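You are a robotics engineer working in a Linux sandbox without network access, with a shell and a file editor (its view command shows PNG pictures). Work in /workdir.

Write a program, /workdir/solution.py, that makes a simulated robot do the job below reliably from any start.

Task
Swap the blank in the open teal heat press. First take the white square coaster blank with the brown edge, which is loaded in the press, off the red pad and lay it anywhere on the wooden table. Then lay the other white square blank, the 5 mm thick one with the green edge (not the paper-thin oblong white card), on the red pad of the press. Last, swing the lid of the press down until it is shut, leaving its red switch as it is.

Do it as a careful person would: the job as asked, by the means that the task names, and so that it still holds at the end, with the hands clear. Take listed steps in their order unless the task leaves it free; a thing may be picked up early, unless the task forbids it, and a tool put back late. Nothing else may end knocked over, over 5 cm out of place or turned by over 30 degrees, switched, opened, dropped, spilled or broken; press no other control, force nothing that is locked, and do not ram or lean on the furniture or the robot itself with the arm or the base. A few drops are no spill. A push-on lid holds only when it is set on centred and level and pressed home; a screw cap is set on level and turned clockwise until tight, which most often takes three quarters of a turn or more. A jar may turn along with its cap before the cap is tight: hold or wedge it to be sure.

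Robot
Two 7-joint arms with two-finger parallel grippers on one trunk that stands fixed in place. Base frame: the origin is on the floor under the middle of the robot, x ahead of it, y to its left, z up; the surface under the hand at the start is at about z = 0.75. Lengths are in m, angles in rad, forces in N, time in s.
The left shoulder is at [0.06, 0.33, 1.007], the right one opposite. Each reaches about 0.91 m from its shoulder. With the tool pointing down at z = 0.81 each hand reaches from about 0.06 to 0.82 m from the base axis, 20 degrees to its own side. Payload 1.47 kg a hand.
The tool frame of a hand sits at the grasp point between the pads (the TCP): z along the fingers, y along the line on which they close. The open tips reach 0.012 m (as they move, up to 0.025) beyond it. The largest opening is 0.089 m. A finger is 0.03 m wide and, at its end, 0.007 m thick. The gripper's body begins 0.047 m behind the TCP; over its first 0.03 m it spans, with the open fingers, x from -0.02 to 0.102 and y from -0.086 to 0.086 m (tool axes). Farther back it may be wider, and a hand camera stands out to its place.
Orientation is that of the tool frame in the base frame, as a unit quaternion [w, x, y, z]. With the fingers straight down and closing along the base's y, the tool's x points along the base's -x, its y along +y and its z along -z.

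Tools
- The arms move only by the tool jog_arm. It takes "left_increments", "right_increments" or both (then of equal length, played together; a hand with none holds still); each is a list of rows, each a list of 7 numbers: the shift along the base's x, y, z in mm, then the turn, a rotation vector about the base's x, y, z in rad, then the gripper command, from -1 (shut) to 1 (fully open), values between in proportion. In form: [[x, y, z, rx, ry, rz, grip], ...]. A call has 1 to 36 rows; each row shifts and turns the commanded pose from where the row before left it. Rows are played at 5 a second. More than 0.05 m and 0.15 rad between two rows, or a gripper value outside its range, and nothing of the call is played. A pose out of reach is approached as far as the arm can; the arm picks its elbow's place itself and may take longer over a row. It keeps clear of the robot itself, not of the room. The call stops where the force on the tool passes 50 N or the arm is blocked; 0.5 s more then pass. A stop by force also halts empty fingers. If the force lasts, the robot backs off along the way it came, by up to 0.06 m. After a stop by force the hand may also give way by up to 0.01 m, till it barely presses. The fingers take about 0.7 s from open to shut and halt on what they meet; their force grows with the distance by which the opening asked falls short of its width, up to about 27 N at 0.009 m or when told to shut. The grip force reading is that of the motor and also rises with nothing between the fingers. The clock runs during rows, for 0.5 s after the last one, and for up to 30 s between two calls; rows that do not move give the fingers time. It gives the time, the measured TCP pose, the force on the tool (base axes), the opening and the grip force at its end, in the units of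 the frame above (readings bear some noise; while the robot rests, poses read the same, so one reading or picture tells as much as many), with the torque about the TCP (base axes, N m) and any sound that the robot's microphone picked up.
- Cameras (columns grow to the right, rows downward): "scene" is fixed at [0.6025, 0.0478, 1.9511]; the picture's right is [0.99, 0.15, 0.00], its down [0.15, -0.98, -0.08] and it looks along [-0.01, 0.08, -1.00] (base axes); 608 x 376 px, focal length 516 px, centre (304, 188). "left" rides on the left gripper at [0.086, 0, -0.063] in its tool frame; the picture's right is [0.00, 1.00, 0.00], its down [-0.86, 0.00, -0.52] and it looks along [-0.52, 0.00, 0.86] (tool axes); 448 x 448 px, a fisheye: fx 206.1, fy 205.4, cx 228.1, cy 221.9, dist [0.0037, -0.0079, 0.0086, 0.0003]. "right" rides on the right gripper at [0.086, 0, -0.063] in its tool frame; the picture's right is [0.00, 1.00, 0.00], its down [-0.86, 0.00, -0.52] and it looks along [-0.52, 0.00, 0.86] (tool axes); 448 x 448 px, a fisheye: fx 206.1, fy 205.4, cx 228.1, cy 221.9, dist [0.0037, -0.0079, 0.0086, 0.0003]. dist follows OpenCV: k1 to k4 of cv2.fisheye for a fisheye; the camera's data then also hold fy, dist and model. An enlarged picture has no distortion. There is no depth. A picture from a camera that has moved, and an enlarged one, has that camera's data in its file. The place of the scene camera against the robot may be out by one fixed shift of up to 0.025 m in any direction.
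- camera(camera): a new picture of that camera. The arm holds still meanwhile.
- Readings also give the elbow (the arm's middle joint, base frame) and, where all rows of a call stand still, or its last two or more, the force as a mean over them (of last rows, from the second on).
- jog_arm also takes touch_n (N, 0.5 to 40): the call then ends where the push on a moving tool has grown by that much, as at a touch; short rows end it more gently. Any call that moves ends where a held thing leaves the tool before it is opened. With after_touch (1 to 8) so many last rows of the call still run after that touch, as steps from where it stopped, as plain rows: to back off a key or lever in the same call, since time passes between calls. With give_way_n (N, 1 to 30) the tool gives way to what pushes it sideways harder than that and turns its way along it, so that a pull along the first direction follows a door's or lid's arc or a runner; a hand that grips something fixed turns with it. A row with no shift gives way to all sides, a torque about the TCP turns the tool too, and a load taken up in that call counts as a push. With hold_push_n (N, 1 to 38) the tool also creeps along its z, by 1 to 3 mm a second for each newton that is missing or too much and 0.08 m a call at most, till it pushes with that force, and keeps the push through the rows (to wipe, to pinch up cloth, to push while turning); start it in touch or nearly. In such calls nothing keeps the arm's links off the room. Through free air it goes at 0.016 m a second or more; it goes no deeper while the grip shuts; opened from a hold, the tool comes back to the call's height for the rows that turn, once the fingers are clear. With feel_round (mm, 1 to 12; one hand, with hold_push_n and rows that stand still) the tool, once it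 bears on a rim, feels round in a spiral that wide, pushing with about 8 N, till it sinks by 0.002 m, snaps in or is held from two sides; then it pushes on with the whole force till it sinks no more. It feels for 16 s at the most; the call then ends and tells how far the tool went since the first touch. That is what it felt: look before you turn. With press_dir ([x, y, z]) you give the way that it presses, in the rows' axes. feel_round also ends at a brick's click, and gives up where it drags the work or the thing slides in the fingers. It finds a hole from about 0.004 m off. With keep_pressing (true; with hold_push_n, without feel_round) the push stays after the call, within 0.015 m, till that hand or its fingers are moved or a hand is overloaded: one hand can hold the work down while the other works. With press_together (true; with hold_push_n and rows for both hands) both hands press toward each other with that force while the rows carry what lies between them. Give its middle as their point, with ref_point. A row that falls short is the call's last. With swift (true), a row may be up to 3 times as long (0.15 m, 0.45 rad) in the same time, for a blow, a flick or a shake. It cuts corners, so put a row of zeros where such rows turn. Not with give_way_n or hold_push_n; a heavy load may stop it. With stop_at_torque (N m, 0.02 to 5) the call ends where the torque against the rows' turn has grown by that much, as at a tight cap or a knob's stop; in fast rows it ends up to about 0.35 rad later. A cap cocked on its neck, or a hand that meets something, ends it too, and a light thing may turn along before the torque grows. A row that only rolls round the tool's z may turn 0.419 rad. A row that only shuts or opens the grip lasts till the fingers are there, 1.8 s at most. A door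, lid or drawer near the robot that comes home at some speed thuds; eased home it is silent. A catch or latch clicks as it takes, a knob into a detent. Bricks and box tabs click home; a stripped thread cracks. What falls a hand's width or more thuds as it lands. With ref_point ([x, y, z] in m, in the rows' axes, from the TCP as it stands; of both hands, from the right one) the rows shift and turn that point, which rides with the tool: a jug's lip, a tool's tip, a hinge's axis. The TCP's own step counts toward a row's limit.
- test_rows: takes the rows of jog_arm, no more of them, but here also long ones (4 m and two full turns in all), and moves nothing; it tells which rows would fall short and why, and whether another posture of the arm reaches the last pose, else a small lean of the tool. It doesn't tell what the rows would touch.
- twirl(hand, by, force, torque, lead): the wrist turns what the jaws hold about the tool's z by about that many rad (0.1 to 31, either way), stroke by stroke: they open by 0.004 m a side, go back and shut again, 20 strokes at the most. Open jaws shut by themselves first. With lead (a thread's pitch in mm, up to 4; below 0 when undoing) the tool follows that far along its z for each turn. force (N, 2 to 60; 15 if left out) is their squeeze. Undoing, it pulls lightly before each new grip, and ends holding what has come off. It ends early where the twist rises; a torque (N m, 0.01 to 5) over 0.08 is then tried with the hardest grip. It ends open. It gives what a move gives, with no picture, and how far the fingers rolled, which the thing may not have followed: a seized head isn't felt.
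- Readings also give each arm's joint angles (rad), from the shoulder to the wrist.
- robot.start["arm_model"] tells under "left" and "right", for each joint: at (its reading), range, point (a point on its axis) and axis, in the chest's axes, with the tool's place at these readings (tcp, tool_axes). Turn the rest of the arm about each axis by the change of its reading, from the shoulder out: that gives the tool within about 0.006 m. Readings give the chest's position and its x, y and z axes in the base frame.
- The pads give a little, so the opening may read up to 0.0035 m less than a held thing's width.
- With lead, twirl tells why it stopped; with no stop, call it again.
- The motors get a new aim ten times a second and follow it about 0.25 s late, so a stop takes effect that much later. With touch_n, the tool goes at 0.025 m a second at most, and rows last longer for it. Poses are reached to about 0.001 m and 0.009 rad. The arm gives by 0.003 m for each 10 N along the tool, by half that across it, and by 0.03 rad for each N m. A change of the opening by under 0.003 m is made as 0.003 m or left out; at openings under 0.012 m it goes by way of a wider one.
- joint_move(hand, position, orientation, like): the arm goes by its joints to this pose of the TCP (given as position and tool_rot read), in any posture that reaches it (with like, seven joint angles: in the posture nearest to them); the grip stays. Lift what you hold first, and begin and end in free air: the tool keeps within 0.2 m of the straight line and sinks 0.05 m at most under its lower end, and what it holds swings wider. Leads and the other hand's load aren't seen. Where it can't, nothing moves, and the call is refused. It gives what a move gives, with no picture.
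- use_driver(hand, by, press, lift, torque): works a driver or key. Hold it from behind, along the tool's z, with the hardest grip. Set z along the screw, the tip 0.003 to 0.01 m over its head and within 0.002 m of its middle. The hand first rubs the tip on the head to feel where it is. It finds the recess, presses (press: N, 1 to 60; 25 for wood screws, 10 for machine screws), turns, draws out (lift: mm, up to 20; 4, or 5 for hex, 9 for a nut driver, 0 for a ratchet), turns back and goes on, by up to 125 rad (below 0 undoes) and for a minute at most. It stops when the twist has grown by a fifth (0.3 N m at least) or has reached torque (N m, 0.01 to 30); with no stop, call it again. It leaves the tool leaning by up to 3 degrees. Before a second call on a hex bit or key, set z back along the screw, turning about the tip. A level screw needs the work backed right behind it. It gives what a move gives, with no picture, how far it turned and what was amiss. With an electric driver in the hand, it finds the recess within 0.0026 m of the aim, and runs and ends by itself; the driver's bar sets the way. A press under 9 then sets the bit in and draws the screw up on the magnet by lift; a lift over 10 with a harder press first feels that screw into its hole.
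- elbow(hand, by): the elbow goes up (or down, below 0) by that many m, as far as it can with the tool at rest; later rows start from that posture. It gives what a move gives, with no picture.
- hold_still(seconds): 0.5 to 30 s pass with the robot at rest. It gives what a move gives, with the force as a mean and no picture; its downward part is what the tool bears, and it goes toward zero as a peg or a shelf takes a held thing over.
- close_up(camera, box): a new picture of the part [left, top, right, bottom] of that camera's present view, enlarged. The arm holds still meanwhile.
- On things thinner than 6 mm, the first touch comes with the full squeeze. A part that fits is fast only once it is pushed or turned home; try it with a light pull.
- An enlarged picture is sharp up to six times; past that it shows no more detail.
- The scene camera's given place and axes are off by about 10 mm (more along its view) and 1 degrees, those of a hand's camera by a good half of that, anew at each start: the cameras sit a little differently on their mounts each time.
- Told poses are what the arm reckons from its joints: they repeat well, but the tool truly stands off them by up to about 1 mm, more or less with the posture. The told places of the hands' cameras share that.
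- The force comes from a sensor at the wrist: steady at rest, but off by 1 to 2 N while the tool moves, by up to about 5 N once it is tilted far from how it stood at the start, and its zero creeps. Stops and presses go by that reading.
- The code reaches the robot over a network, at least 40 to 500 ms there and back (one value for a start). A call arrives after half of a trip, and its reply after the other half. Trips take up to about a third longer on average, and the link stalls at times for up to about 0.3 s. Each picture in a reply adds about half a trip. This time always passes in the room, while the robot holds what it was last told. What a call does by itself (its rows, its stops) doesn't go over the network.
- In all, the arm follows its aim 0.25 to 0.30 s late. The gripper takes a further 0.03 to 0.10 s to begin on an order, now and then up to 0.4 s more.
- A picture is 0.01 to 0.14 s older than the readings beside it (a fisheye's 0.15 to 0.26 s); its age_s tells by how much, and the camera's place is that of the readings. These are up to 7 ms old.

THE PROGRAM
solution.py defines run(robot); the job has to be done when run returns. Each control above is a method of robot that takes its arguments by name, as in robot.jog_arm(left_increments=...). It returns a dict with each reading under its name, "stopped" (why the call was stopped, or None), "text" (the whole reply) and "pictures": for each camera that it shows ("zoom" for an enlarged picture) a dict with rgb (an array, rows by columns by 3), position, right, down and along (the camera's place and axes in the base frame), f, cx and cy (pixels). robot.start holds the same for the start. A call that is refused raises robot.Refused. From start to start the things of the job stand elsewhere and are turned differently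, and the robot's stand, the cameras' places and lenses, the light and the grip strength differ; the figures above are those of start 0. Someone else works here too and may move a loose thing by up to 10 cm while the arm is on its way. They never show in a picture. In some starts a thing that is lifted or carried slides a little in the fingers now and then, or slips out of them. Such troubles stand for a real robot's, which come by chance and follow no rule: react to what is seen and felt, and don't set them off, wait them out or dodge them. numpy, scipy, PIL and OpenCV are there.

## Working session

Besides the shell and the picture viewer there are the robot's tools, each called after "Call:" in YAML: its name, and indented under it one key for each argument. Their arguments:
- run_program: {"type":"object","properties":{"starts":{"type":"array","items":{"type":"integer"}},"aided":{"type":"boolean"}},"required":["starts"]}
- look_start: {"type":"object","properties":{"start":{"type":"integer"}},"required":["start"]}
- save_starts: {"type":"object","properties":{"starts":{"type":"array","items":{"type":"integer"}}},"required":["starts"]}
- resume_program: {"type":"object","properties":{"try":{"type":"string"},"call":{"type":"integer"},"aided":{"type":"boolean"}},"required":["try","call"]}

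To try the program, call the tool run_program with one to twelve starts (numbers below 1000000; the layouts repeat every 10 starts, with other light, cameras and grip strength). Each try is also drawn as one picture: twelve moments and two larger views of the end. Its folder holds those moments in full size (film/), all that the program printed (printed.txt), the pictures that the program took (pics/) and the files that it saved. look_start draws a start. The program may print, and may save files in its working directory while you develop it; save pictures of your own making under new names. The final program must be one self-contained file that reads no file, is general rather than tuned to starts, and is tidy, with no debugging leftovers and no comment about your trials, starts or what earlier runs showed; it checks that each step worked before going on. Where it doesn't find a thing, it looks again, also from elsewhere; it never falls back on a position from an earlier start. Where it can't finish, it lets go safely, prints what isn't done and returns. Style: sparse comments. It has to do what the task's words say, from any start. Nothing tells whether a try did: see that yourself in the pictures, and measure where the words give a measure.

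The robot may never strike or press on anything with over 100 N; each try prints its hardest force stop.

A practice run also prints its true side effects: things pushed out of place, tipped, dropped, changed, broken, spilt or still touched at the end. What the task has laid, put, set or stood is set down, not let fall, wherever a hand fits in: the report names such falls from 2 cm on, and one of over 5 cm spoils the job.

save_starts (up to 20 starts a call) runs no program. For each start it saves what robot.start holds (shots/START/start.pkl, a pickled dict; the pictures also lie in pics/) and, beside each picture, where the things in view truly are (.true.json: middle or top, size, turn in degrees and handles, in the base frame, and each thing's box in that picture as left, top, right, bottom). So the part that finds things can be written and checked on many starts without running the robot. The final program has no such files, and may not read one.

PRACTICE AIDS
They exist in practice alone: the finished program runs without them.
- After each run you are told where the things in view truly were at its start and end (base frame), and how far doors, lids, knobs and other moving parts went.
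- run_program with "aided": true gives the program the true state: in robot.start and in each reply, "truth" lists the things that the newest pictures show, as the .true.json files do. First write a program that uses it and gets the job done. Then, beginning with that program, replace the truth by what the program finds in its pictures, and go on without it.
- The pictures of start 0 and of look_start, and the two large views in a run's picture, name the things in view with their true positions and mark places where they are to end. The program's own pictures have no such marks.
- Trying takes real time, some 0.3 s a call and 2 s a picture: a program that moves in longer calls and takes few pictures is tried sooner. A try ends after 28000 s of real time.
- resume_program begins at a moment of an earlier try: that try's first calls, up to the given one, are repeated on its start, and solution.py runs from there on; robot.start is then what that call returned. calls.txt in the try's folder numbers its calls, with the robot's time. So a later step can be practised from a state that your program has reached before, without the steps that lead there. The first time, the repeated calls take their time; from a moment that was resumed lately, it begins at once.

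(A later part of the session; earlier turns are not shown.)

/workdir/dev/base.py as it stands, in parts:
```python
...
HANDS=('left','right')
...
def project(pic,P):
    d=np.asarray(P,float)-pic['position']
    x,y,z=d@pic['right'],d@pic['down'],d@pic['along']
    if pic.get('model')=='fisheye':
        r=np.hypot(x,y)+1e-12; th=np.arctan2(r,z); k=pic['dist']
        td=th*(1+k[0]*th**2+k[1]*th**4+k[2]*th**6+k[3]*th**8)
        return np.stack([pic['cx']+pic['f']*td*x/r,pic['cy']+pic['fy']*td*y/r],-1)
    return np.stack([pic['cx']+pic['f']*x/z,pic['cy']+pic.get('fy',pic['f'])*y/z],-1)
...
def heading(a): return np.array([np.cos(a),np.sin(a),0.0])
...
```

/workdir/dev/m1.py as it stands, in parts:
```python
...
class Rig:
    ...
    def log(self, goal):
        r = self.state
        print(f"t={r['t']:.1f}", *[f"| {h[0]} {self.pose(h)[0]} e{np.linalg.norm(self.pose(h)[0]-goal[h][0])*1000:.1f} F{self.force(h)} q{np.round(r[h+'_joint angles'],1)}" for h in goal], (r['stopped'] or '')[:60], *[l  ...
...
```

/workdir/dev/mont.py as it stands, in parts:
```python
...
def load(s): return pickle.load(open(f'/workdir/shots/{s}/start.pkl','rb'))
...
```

View /workdir/dev/v.png

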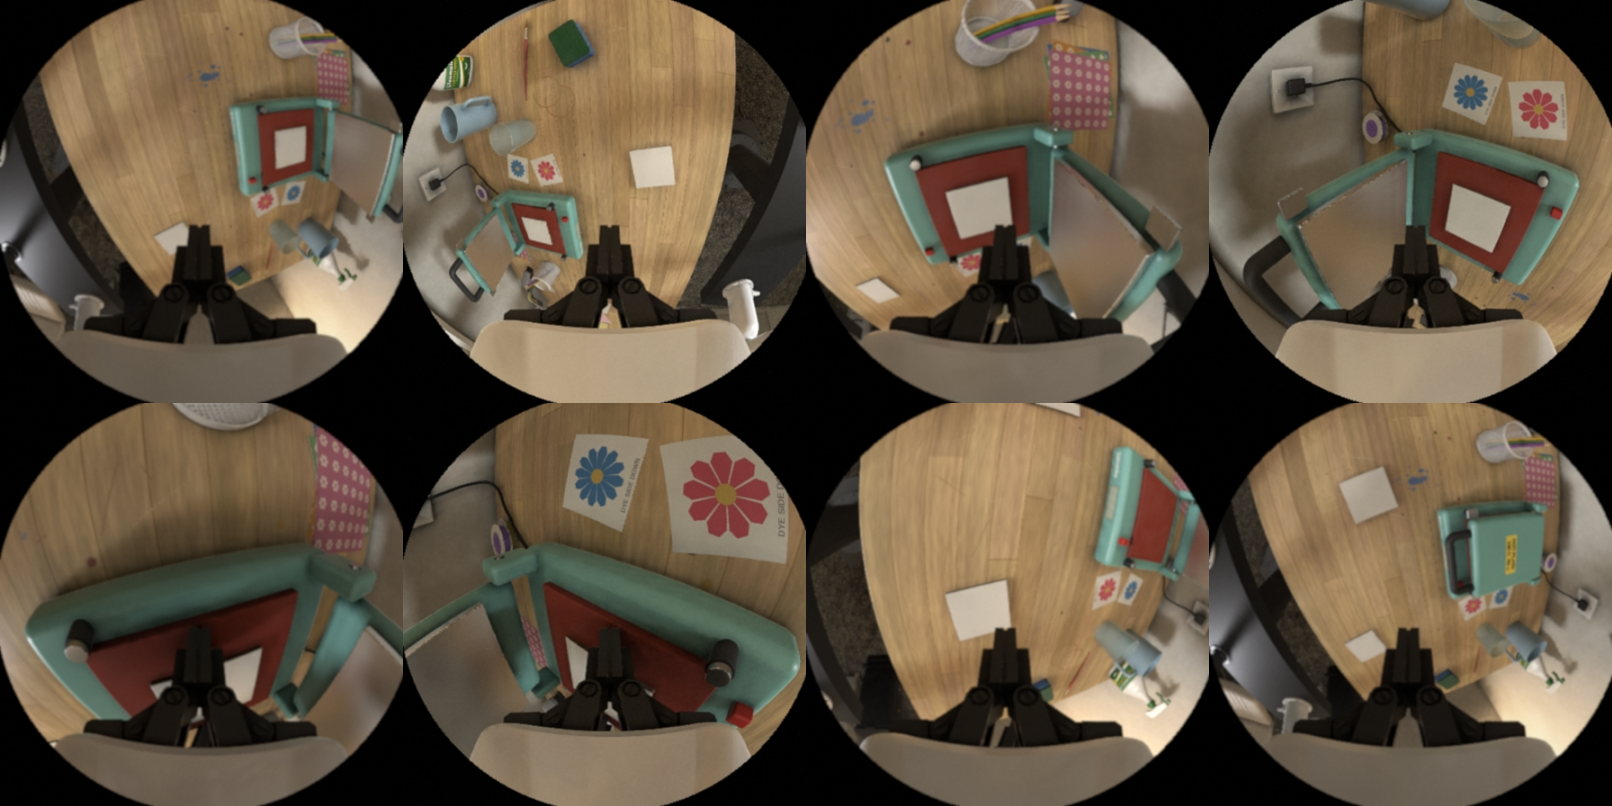

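```bash
cd /workdir; cat > dev/t5.py <<'E'
exec(open('/workdir/dev/base.py').read())
import json
def samp(pic,P):
    m=project(pic,P).astype(np.float32); return cv2.remap(pic['rgb'],m[...,0],m[...,1],cv2.INTER_LINEAR).reshape(-1,3).astype(float)
def grid(c,yaw,ru,rv_):
    U,V=np.meshgrid(np.linspace(*ru,15),np.linspace(*rv_,15)); return np.asarray(c)+U[...,None]*heading(yaw)+V[...,None]*heading(yaw+np.pi/2)
out=[]
for s in range(20):
    d=pickle.load(open(f'/workdir/shots/{s}/start.pkl','rb'))
    T={t['name']:t for t in json.load(open(f'/workdir/shots/{s}/pics/000_left.true.json'))['things']}
    pad=np.array(T['heat press pad']['top']); y=np.radians(T['heat press pad']['yaw']+180)
    for h in HANDS:
        pic=d['pictures'][h]
        W=samp(pic,grid([0.5,0.1,0.75],0,(-0.12,0.12),(-0.3,0.3))); wood=np.median(W,0)
        def ft(c):
            n=np.log((np.median(c,0)+4)/(wood+4)); return [n[2]-n[0],n[0]-n[1],n[1]]
        g=T['green edged coaster blank']
        n=np.log((W+4)/(wood+4))
        out.append(np.r_[wood,np.percentile(np.abs(n[:,2]-n[:,0]),90),ft(samp(pic,grid(g['centre'],0,(-.02,.02),(-.02,.02)))),ft(samp(pic,grid(pad,y,(-.02,.02),(-.02,.02)))),ft(samp(pic,grid(pad,y,(-.07,-.055),(-.05,.05)))),ft(samp(pic,grid(pad,y,(-.115,-.095),(-.03,.06))))])
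out=np.array(out); np.set_printoptions(precision=2,linewidth=200)
print('wood rgb, spread | green blank (blue,red,level) | brown blank | pad | teal')
for q in (0,10,50,90,100): print(np.percentile(out,q,axis=0))
pic=pickle.load(open('/workdir/runs/007_start8/p00_survey_left.pkl','rb'))[0]; pr=pickle.load(open('/workdir/runs/007_start8/p00_survey_right.pkl','rb'))[0]
cv2.imwrite('/workdir/dev/v.png',np.hstack([cv2.resize(p['rgb'][215:335,168:288,::-1],None,fx=4,fy=4,interpolation=cv2.INTER_CUBIC) for p in (pic,pr)]))
print(pic['rgb'][262:280,222:234].mean((0,1)))
E
python3 dev/t5.py
```

```text
wood rgb, spread | green blank (blue,red,level) | brown blank | pad | teal
[134.   111.    73.     0.04   0.34  -0.16   0.23   0.34  -0.16   0.21  -0.53   0.1   -1.05   0.19  -0.51  -0.51]
[143.9  114.    80.8    0.05   0.35  -0.15   0.25   0.36  -0.15   0.23  -0.49   0.5   -1.03   0.65  -0.49  -0.11]
[171.5  141.5   99.5    0.07   0.38  -0.14   0.32   0.38  -0.14   0.25  -0.44   0.55  -0.96   0.66  -0.46  -0.06]
[189.2  161.3  117.2    0.1    0.4   -0.13   0.35   0.4   -0.13   0.29  -0.39   0.58  -0.91   0.69  -0.44  -0.01]
[203.   173.   123.     0.26   0.41  -0.12   0.39   0.41  -0.12   0.3    0.09   0.6   -0.3    0.71  -0.02   0.02]
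[27.8  22.54 15.91]
```

```bash
cd /workdir; ls; ls dev runs shots | head -80; cat dev/m1.py
```

```text
dev
pics
runs
shots
solution.py
start0
dev:
base.py
e1.py
e2.py
e3.py
e4.py
kin.py
m0.png
m1.png
m1.py
mont.py
sheet.py
t1.py
t2.py
t3.py
t4.py
t5.py
v.png

runs:
002_start0
003_start2
004_start2
005_start2
006_start2
007_start8

shots:
0
1
10
11
12
13
14
15
16
17
18
19
2
3
4
5
6
7
8
9
import pickle
import cv2
import numpy as np
from scipy.spatial.transform import Rotation
np.set_printoptions(precision=4, suppress=True, linewidth=150)

HANDS = ("left", "right")
SIDE = {"left": 1, "right": -1}
UP = np.array([0.0, 0.0, 1.0])
SHOULDER = {h: np.array([0.06, 0.33 * s, 1.007]) for h, s in SIDE.items()}
POSTURE = {"left": [0.15, 0.1, 0.0, 2.0, 0.0, 0.8, 1.7], "right": [0.3, 0.1, 0.0, 2.0, 0.0, 0.8, 1.9]}
WRIST_REACH = 0.638
TIP = 0.0235
TOE = np.radians(4)
TABLE_Z = 0.75
HALF = 0.045

def heading(yaw): return np.array([np.cos(yaw), np.sin(yaw), 0.0])
def across(yaw): return heading(yaw + np.pi / 2)
def wrap(a, period): return (a + period / 2) % period - period / 2

def tool_axes(hand, yaw, pitch):
    x = SIDE[hand] * across(yaw)
    z = np.cos(pitch) * heading(yaw) - np.sin(pitch) * UP
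    return np.column_stack([x, np.cross(z, x), z])

def beside(hand, point, yaw, pitch, gap):
    s = SIDE[hand]
    axes = tool_axes(hand, yaw - s * TOE, pitch)
    corner = axes @ [-0.015, 0.0065 * s, TIP]
    return point + s * across(yaw) * (HALF + gap) - corner, axes

def in_reach(hand, pose):
    p, axes = pose
    d = SHOULDER[hand] - (p - 0.247 * axes[:, 2])
    along = d @ axes[:, 2]
    return np.hypot(along, np.sqrt(d @ d - along ** 2) - 0.076) < WRIST_REACH

class Rig:
    def __init__(self, robot):
        self.robot = robot
        self.state = robot.start
        self.grip = {h: 1.0 for h in HANDS}
        self.aim = {h: self.pose(h) for h in HANDS}
        self.truth = {}
        self.n = 0
        self.note(robot.start)
    def note(self, r):
        for t in r.get('truth') or []: self.truth[t['name']] = t
    def pose(self, hand):
        w, x, y, z = self.state[hand + "_tool_rot"]
        return np.array(self.state[hand + "_position"]), Rotation.from_quat([x, y, z, w]).as_matrix()
    def force(self, hand): return np.array(self.state[hand + "_force"])
    def rows(self, path, step):
        rows = {h: [] for h in path[0]}
        at = dict(self.aim)
        for goal in path:
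            legs = {h: np.r_[1000 * (p - at[h][0]), Rotation.from_matrix(a @ at[h][1].T).as_rotvec()] for h, (p, a) in goal.items()}
            size = max(max(np.linalg.norm(v[:3]) / 1000, np.linalg.norm(v[3:]) * 0.33) for v in legs.values())
            n = max(1, int(np.ceil(size / step - 1e-6)))
            for h, v in legs.items():
                rows[h] += [[*(v / n).tolist(), self.grip[h]]] * n
            at.update(goal)
        return rows
    def trouble(self, path):
        t = self.robot.test_rows(**{h + "_increments": r for h, r in self.rows(path, 9).items()})
        return None if "every row is in reach" in t["text"] else t["text"]
    def move(self, *path, step=0.04, **options):
        rows = self.rows(path, step)
        for i in range(0, len(next(iter(rows.values()))), 36):
            self.state = self.robot.jog_arm(**{h + "_increments": r[i:i + 36] for h, r in rows.items()}, **options)
            if self.state["stopped"] or "out of reach" in self.state["text"]:
                self.log(path[-1])
                self.aim.update({h: self.pose(h) for h in rows})
                return False
        self.aim.update(path[-1])
        self.log(path[-1])
        return True
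    def log(self, goal):
        r = self.state
        print(f"t={r['t']:.1f}", *[f"| {h[0]} {self.pose(h)[0]} e{np.linalg.norm(self.pose(h)[0]-goal[h][0])*1000:.1f} F{self.force(h)} q{np.round(r[h+'_joint angles'],1)}" for h in goal], (r['stopped'] or '')[:60], *[l for l in r['text'].split('\n') if 'reach' in l or 'sound' in l or 'heard' in l])
    def swing(self, hand, pose):
        x, y, z, w = Rotation.from_matrix(pose[1]).as_quat().tolist()
        self.state = self.robot.joint_move(hand=hand, position=pose[0].tolist(), orientation=[w, x, y, z], like=POSTURE[hand])
        self.aim[hand] = self.pose(hand)
        self.log({hand: pose})
    def look(self, tag, cams=HANDS):
        for c in cams:
            r = self.robot.camera(camera=c); self.note(r)
            pickle.dump((r['pictures'][c], {k: v for k, v in self.state.items() if k != 'pictures'}, dict(self.truth)), open(f'p{self.n:02d}_{tag}_{c}.pkl', 'wb'))
        self.n += 1

def pair(point, yaw, pitch, gap, lift=None):
    return {h: beside(h, point + UP * (lift[h] if lift else 0), yaw, pitch[h], gap) for h in HANDS}

def steepest(spots, top=70):
    return {h: next((e for e in np.radians(np.arange(top, 41, -1)) if all(in_reach(h, beside(h, p, y, e, 0)) for p, y in spots)), np.radians(42)) for h in HANDS}

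def carry(rig, name, src, yaw0, dst, yaw1, pitch, top):
    print('== carry', src, np.degrees(yaw0), dst, np.degrees(yaw1), {h: np.degrees(e) for h, e in pitch.items()})
    high = pair(src + 0.16 * UP, yaw0, pitch, 0.015)
    rig.move(high)
    rig.look('hover')
    gap = 0.009
    rig.move(pair(src + 0.04 * UP, yaw0, pitch, gap), pair(src + 0.012 * UP, yaw0, pitch, gap), step=0.03)
    lift = {}
    for h in HANDS:
        low = beside(h, src - 0.008 * UP, yaw0, pitch[h], gap)
        rig.move({h: low}, step=0.003, touch_n=3)
        lift[h] = rig.pose(h)[0][2] - low[0][2] - 0.008 + 0.0008
    print('lift', lift)
    rig.move(pair(src, yaw0, pitch, gap, lift))
    rig.look('low')
    zero = {h: rig.force(h) for h in HANDS}
    squeeze = lambda yaw: np.mean([SIDE[h] * (rig.force(h) - zero[h]) @ across(yaw) for h in HANDS])
    gap = -0.002
    for _ in range(4):
        rig.move(pair(src, yaw0, pitch, gap, lift), step=0.003)
        f = squeeze(yaw0); print('squeeze', gap, f)
        if f > 9: break
        gap = max(gap - min(0.003, (11 - f) / 3200), -0.007)
    a = np.r_[src[:2], top]; b = np.r_[dst[:2], top]
    rig.move(pair(a, yaw0, pitch, gap, lift), step=0.01); print('squeeze', squeeze(yaw0))
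    rig.look('held'); print(rig.truth[name])
    n = int(max(np.linalg.norm(b - a) / 0.019, abs(yaw1 - yaw0) / 0.055)) + 1
    rig.move(*[pair(a + (b - a) * u, yaw0 + (yaw1 - yaw0) * u, pitch, gap, lift) for u in np.arange(1, n + 1) / n], step=0.04)
    print('squeeze', squeeze(yaw1))
    rig.look('held'); print(rig.truth[name])
    rig.move(pair(dst + 0.008 * UP, yaw1, pitch, gap, lift), step=0.015)
    rig.move(pair(dst - 0.006 * UP, yaw1, pitch, gap, lift), step=0.003, touch_n=3)
    lift = {h: rig.pose(h)[0][2] - beside(h, dst, yaw1, pitch[h], 0)[0][2] + 0.0005 for h in HANDS}
    print('down', lift)
    rig.move(pair(dst, yaw1, pitch, 0.008, lift), step=0.005)
    rig.move(pair(dst + 0.03 * UP, yaw1, pitch, 0.008), pair(dst + 0.16 * UP, yaw1, pitch, 0.015))
    rig.look('hover'); print(rig.truth[name])

def run(robot):
    rig = Rig(robot)
    T = rig.truth
    B, G = 'brown edged coaster blank', 'green edged coaster blank'
    pad = np.array(T['heat press pad']['top']); pad[2] = 0.7995
    pyaw = wrap(np.radians(T['heat press pad']['yaw']), np.pi)
    rig.grip = {h: -1.0 for h in HANDS}
    rig.move({h: (np.array([0.42, 0.26 * SIDE[h], 1.15]), rig.aim[h][1]) for h in HANDS})
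    survey = pair(np.array([0.52, 0.05, 1.05]), 0, {h: np.radians(75) for h in HANDS}, 0.10)
    for h in HANDS: rig.swing(h, survey[h])
    rig.look('survey')
    pitch = steepest([(pad, pyaw), (pad + 0.04 * UP, pyaw)])
    g = np.r_[T[G]['centre'][:2], TABLE_Z]
    spot = np.array([0.52, 0.3 if g[1] < 0.07 else -0.15, TABLE_Z])
    carry(rig, B, pad, pyaw, spot, np.arctan2(spot[1], spot[0]) * 0.5, pitch, pad[2] + 0.03)
    rig.move(survey); rig.look('survey')
    g = np.r_[T[G]['centre'][:2], TABLE_Z]; gyaw = wrap(np.radians(T[G]['yaw']), np.pi / 2)
    for e in (pitch, {h: np.radians(70) for h in HANDS}, {h: np.radians(85) for h in HANDS}):
        for y in (gyaw, gyaw - np.sign(gyaw) * np.pi / 2):
            print(np.degrees(y), np.degrees(e['right']), rig.trouble([pair(g + 0.16 * UP, y, e, 0.015), pair(g, y, e, 0.009), pair(g, y, e, -0.004)]))
    if g[0] < 0.47:
        stage = pad - 0.25 * heading(pyaw); stage[2] = TABLE_Z; stage[1] = 0.06
        carry(rig, G, g, gyaw, stage, pyaw, {'left': np.radians(85), 'right': np.radians(70)}, TABLE_Z + 0.02)
        g = np.r_[T[G]['centre'][:2], TABLE_Z]; gyaw = wrap(np.radians(T[G]['yaw']), np.pi / 2)
    carry(rig, G, g, gyaw, pad, pyaw, pitch, pad[2] + 0.03)
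    rig.move(survey); rig.look('survey')
    print('== lid')
    h = 'left' if pad[1] > 0 else 'right'; o = 'right' if h == 'left' else 'left'
    rig.move({o: (np.array([0.42, 0.3 * SIDE[o], 1.15]), survey[o][1])})
    hinge = pad + 0.1145 * heading(pyaw) + 0.0245 * UP
    def at_bar(angle, e, back):
        a = np.radians(angle + 1.4); axes = tool_axes(h, pyaw, e)
        return hinge + 0.251 * (np.sin(a) * UP - np.cos(a) * heading(pyaw)) - back * axes[:, 2], axes
    e = next(e for e in np.radians(np.arange(42, 10, -1)) if in_reach(h, at_bar(80, e, 0)))
    print('pitch', np.degrees(e))
    rig.grip[h] = 0.1
    rig.move({h: at_bar(80, e, 0.12)}); rig.look('bar', [h])
    rig.move({h: at_bar(80, e, 0.05)}); rig.look('bar', [h])
    rig.move({h: at_bar(80, e, 0.004)}, step=0.005, touch_n=5); rig.look('bar', [h])
    rig.grip[h] = -0.6
    rig.move(*[{h: rig.aim[h]}] * 4); print('opening', rig.state[h + '_opening'], rig.state[h + '_grasp_force'])
    rig.grip[h] = 2 * (rig.state[h + '_opening'] + 0.006) / 0.0888 - 1
    rig.move(*[{h: rig.aim[h]}] * 3)
    for a0 in (80, 70, 60, 45, 30, 15):
        a1 = {80: 70, 70: 60, 15: 6}.get(a0, a0 - 15)
        rig.move(*[{h: at_bar(a, e, 0.004)} for a in np.linspace(a0, a1, 5)[1:]])
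        rig.look('lid', [h]); print(a1, T['heat press lid']['now'], rig.state[h + '_opening'])
    for a in (4, 2, 1, 0, -1, -2):
        rig.move({h: at_bar(a, e, 0.004)}, step=0.003)
        rig.look('lid', [h]); print(a, T['heat press lid']['now'], rig.state[h + '_opening'])
        if rig.force(h)[2] > 30: break
    rig.grip[h] = -0.1
    rig.move({h: at_bar(1, e, 0.004)}, {h: at_bar(1, e, 0.004)})
    rig.move({h: at_bar(1, e, 0.08)}, step=0.01)
    rig.grip[h] = -1
    rig.move(survey); rig.look('survey'); print(T['heat press lid']['now'])
```

```bash
cd /workdir; cat dev/base.py; cat dev/kin.py; cat dev/t2.py; cat dev/sheet.py; ls runs/007_start8; cat shots/0/pics/000_scene.true.json | head -150
```

```text
import numpy as np, cv2, pickle, time
from scipy.spatial.transform import Rotation as Rot
np.set_printoptions(precision=4, suppress=True, linewidth=150)
HANDS=('left','right')
def unit(v):
    v=np.asarray(v,float); return v/np.linalg.norm(v)
def q2R(q): return Rot.from_quat([q[1],q[2],q[3],q[0]]).as_matrix()
def R2q(R):
    q=Rot.from_matrix(R).as_quat(); return [float(q[3]),float(q[0]),float(q[1]),float(q[2])]
def rv(v): return Rot.from_rotvec(v).as_matrix()
def frame(z,x):
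    z=unit(z); x=np.asarray(x,float); x=unit(x-z*(x@z)); return np.column_stack([x,np.cross(z,x),z])
DOWN=frame([0,0,-1],[-1,0,0])
class Bot:
    def __init__(s,robot):
        s.r=robot; s.last=robot.start; s.grip={h:1.0 for h in HANDS}; s.n=0; s.truth={}
        s.take(robot.start)
    def take(s,r):
        if 'left_position' in r: s.last=r
        tr=r.get('truth')
        if tr:
            for t in (tr['things'] if isinstance(tr,dict) else tr): s.truth[t['name']]=t
        return r
    def pos(s,h): return np.array(s.last[h+'_position'])
    def R(s,h): return q2R(s.last[h+'_tool_rot'])
    def force(s,h): return np.array(s.last[h+'_force'])
    def move(s,goals,grip=None,step=0.04,turn=0.12,tail=0,**kw):
        for h,g in (grip or {}).items(): s.grip[h]=g
        d={}; n=1
        for h,(p,R) in goals.items():
            dp=np.zeros(3) if p is None else np.asarray(p)-s.pos(h)
            dr=np.zeros(3) if R is None else Rot.from_matrix(R@s.R(h).T).as_rotvec()
            d[h]=(dp,dr); n=max(n,int(np.ceil(np.linalg.norm(dp)/step)),int(np.ceil(np.linalg.norm(dr)/turn)))
        n=min(n,36-tail)
        a={h+'_increments':[[*map(float,dp*1000/n),*map(float,dr/n),s.grip[h]]]*n+[[0]*6+[s.grip[h]]]*tail for h,(dp,dr) in d.items()}
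        r=s.take(s.r.jog_arm(**a,**kw))
        for h,(p,R) in goals.items():
            e=0 if p is None else np.linalg.norm(s.pos(h)-p)*1000
            ea=0 if R is None else np.linalg.norm(Rot.from_matrix(R@s.R(h).T).as_rotvec())
            print(f"t={r['t']:.1f} {h} pos {s.pos(h)} err {e:.1f}mm {ea:.3f} F {s.force(h)} open {r[h+'_opening']} gf {r[h+'_grasp_force']} stop {r['stopped']}")
        return r
    def jm(s,h,p,R,like=None):
        kw={} if like is None else {'like':[float(x) for x in like]}
        r=s.take(s.r.joint_move(hand=h,position=[float(x) for x in p],orientation=R2q(R),**kw))
        print(f"t={r['t']:.1f} jm {h} pos {s.pos(h)} q {r[h+'_joint angles']} stop {r['stopped']}")
        return r
    def save(s,pic,name):
        pickle.dump((pic,{k:v for k,v in s.last.items() if k!='pictures'}),open(f'{name}.pkl','wb'))
    def cam(s,c,name=None):
        r=s.take(s.r.camera(camera=c)); pic=r['pictures'][c]
        if name: s.save(pic,name)
        return pic
    def zoom(s,c,box,name=None):
        r=s.take(s.r.close_up(camera=c,box=[int(b) for b in box])); pic=r['pictures']['zoom']
        if name: s.save(pic,name)
        return pic
def project(pic,P):
    d=np.asarray(P,float)-pic['position']
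    x,y,z=d@pic['right'],d@pic['down'],d@pic['along']
    if pic.get('model')=='fisheye':
        r=np.hypot(x,y)+1e-12; th=np.arctan2(r,z); k=pic['dist']
        td=th*(1+k[0]*th**2+k[1]*th**4+k[2]*th**6+k[3]*th**8)
        return np.stack([pic['cx']+pic['f']*td*x/r,pic['cy']+pic['fy']*td*y/r],-1)
    return np.stack([pic['cx']+pic['f']*x/z,pic['cy']+pic.get('fy',pic['f'])*y/z],-1)
def around(pic,P,half):
    u=project(pic,P); H,W=pic['rgb'].shape[:2]
    return [max(0,u[0]-half),max(0,u[1]-half),min(W,u[0]+half),min(H,u[1]+half)]
def tip_len(o):
    y=0.035465-(0.0888-o)/2
    return 0.012+np.sqrt(0.055**2-y*y)-0.042039
def gcmd(o): return float(np.clip(2*o/0.0888-1,-1,1))
CAM_P=np.array([0.086,0,-0.063])
def look_pose(campos,target,down=(0,0,-1)):
    a=unit(np.asarray(target)-campos); d=np.asarray(down,float); d=unit(d-a*(a@d)); r=np.cross(d,a)
    C=np.column_stack([r,d,a]); T=np.column_stack([[0,1,0],[-0.855,0,-0.519],[-0.519,0,0.855]])
    R=Rot.from_matrix(C@T.T).as_matrix(); return np.asarray(campos)-R@CAM_P,R
SIDE={'left':1,'right':-1}
UP=np.array([0,0,1.0])
def heading(a): return np.array([np.cos(a),np.sin(a),0.0])
def squeeze_pose(h,c,A,e,toe,gap,height):
    s=SIDE[h]; f=heading(A); out=s*heading(A+np.pi/2)
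    fa=heading(A-s*toe); x=s*heading(A-s*toe+np.pi/2)
    R=frame(np.cos(e)*fa-np.sin(e)*UP,x)
    low=-R[:,1]*np.sign(R[2,1]) if abs(R[2,1])>1e-3 else np.zeros(3)
    corner=-0.015*R[:,0]+0.007*low+tip_len(0)*R[:,2]
    return np.asarray(c)+out*(0.045+gap)+UP*height-corner,R
def rows_to(b,goals,n=1):
    a={}
    for h,(p,R) in goals.items():
        dp=np.asarray(p)-b.pos(h); dr=Rot.from_matrix(R@b.R(h).T).as_rotvec()
        a[h+'_increments']=[[*map(float,dp*1000/n),*map(float,dr/n),b.grip[h]]]*n
    return a
class Arm:
    def __init__(s,m,chest):
        s.at=np.array(m['at']); s.lim=np.array(m['range']); s.pt=np.array(m['point'])+chest
        s.ax=np.array([unit(a) for a in m['axis']]); s.tcp=np.array(m['tcp'])+chest
        s.R0=Rot.from_matrix(np.array(m['tool_axes']).T).as_matrix()
    def fk(s,q):
        R=np.eye(3); t=np.zeros(3); P=[];A=[]
        for Rj,p,a in zip(Rot.from_rotvec(s.ax*(np.asarray(q)-s.at)[:,None]).as_matrix(),s.pt,s.ax):
            P.append(R@p+t); A.append(R@a)
            t=t+R@(p-Rj@p); R=R@Rj
        return R@s.tcp+t,R@s.R0,np.array(P),np.array(A)
    def ik(s,p,R,q0,it=80,margin=0.03,pull=None):
        q=np.array(q0,float)
        for i in range(it):
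            t,Rt,P,A=s.fk(q)
            e=np.r_[p-t,0.3*Rot.from_matrix(R@Rt.T).as_rotvec()]
            if np.linalg.norm(e)<2e-4 and (pull is None or i>20): break
            J=np.vstack([np.cross(A,t-P).T,0.3*A.T])
            Ji=J.T@np.linalg.inv(J@J.T+(1e-5+0.02*e@e)*np.eye(6))
            dq=Ji@e
            if pull is not None and i<=20: dq+=(np.eye(7)-Ji@J)@(pull-q)*0.3
            q=np.clip(q+dq*min(1,0.3/np.abs(dq).max()),s.lim[:,0]+margin,s.lim[:,1]-margin)
        return q,np.linalg.norm(e)
exec(open('/workdir/dev/base.py').read())
def rect(pic,o,u,v,ru,rv_,s=2500):
    U,V=np.meshgrid(np.arange(ru[0],ru[1],1/s),np.arange(rv_[0],rv_[1],1/s))
    P=np.asarray(o)+U[...,None]*np.asarray(u)+V[...,None]*np.asarray(v)
    m=project(pic,P).astype(np.float32)
    im=cv2.remap(pic['rgb'],m[...,0],m[...,1],cv2.INTER_CUBIC)[:,:,::-1].copy()
    for a in np.arange(np.ceil(ru[0]/0.02)*0.02,ru[1],0.02):
        x=int((a-ru[0])*s); cv2.line(im,(x,0),(x,im.shape[0]),(255,255,0) if abs(a)<1e-6 else (90,200,90),1); cv2.putText(im,f'{a*1000:.0f}',(x+2,12),0,0.4,(255,0,0))
    for a in np.arange(np.ceil(rv_[0]/0.02)*0.02,rv_[1],0.02):
        y=int((a-rv_[0])*s); cv2.line(im,(0,y),(im.shape[1],y),(255,255,0) if abs(a)<1e-6 else (90,200,90),1); cv2.putText(im,f'{a*1000:.0f}',(2,y-2),0,0.4,(255,0,0))
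    return im
if __name__=='__main__':
    ims=[]
    for n,ax in (('g_side_open',0),('g_c',1)):
        pic,st=pickle.load(open(f'/workdir/runs/002_start0/{n}.pkl','rb'))
        R=q2R(st['right_tool_rot']); ims.append(rect(pic,st['right_position'],R[:,ax],R[:,2],(-0.11,0.11),(-0.2,0.04)))
    cv2.imwrite('/workdir/dev/v.png',np.hstack(ims))
import sys,pickle,cv2,numpy as np
# sheet.py out cols scale files...
out,cols,sc=sys.argv[1],int(sys.argv[2]),float(sys.argv[3])
ims=[]
for f in sys.argv[4:]:
    im=pickle.load(open(f,'rb'))[0]['rgb'][:,:,::-1] if f.endswith('pkl') else cv2.imread(f)
    ims.append(cv2.resize(im,None,fx=sc,fy=sc,interpolation=cv2.INTER_AREA if sc<1 else cv2.INTER_CUBIC))
H=max(i.shape[0] for i in ims);W=max(i.shape[1] for i in ims)
S=np.zeros((H*((len(ims)+cols-1)//cols),W*cols,3),np.uint8)
for k,i in enumerate(ims): S[k//cols*H:k//cols*H+i.shape[0],k%cols*W:k%cols*W+i.shape[1]]=i
cv2.imwrite(out,S)
calls.txt
film
film.png
p00_survey_left.pkl
p00_survey_right.pkl
p01_hover_left.pkl
p01_hover_right.pkl
p02_low_left.pkl
p02_low_right.pkl
p03_held_left.pkl
p03_held_right.pkl
p04_held_left.pkl
p04_held_right.pkl
p05_hover_left.pkl
p05_hover_right.pkl
p06_survey_left.pkl
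p06_survey_right.pkl
p07_hover_left.pkl
p07_hover_right.pkl
p08_low_left.pkl
p08_low_right.pkl
p09_held_left.pkl
p09_held_right.pkl
p10_held_left.pkl
p10_held_right.pkl
p11_hover_left.pkl
p11_hover_right.pkl
p12_survey_left.pkl
p12_survey_right.pkl
p13_bar_left.pkl
p14_bar_left.pkl
p15_bar_left.pkl
p16_lid_left.pkl
p17_lid_left.pkl
p18_lid_left.pkl
p19_lid_left.pkl
p20_lid_left.pkl
p21_lid_left.pkl
p22_lid_left.pkl
p23_lid_left.pkl
p24_lid_left.pkl
p25_lid_left.pkl
p26_lid_left.pkl
p27_lid_left.pkl
p28_survey_left.pkl
p28_survey_right.pkl
pics
printed.txt
solution.py
{"time_s": 0.0, "things": [{"name": "brown edged coaster blank", "centre": [0.736, 0.213, 0.802], "size": [0.09, 0.09, 0.005], "yaw": -176.0, "tilt": 0, "foot_top_z": [0.8, 0.805], "box": [356, 151, 400, 195]}, {"name": "craft table", "top": [0.636, 0.512, 0.75], "size": [0.78, 1.8], "yaw": -176.0, "box": [144, 0, 524, 376]}, {"name": "green edged coaster blank", "centre": [0.329, -0.025, 0.752], "size": [0.09, 0.09, 0.005], "yaw": 143.0, "tilt": 0, "foot_top_z": [0.75, 0.755], "box": [155, 224, 211, 280]}, {"name": "heat press pad", "top": [0.736, 0.213, 0.799], "size": [0.15, 0.16], "yaw": -176.0}, {"name": "heat press lid", "centre": [0.837, 0.221, 0.93], "handles": [[0.812, 0.219, 1.072]], "moves": "turns", "axis": [-0.07, 1.0, 0.0], "pivot": [0.85, 0.222, 0.824], "now": 79.9, "shut_open": [-1.0, 80.0], "box": [427, 105, 453, 228]}]}
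```

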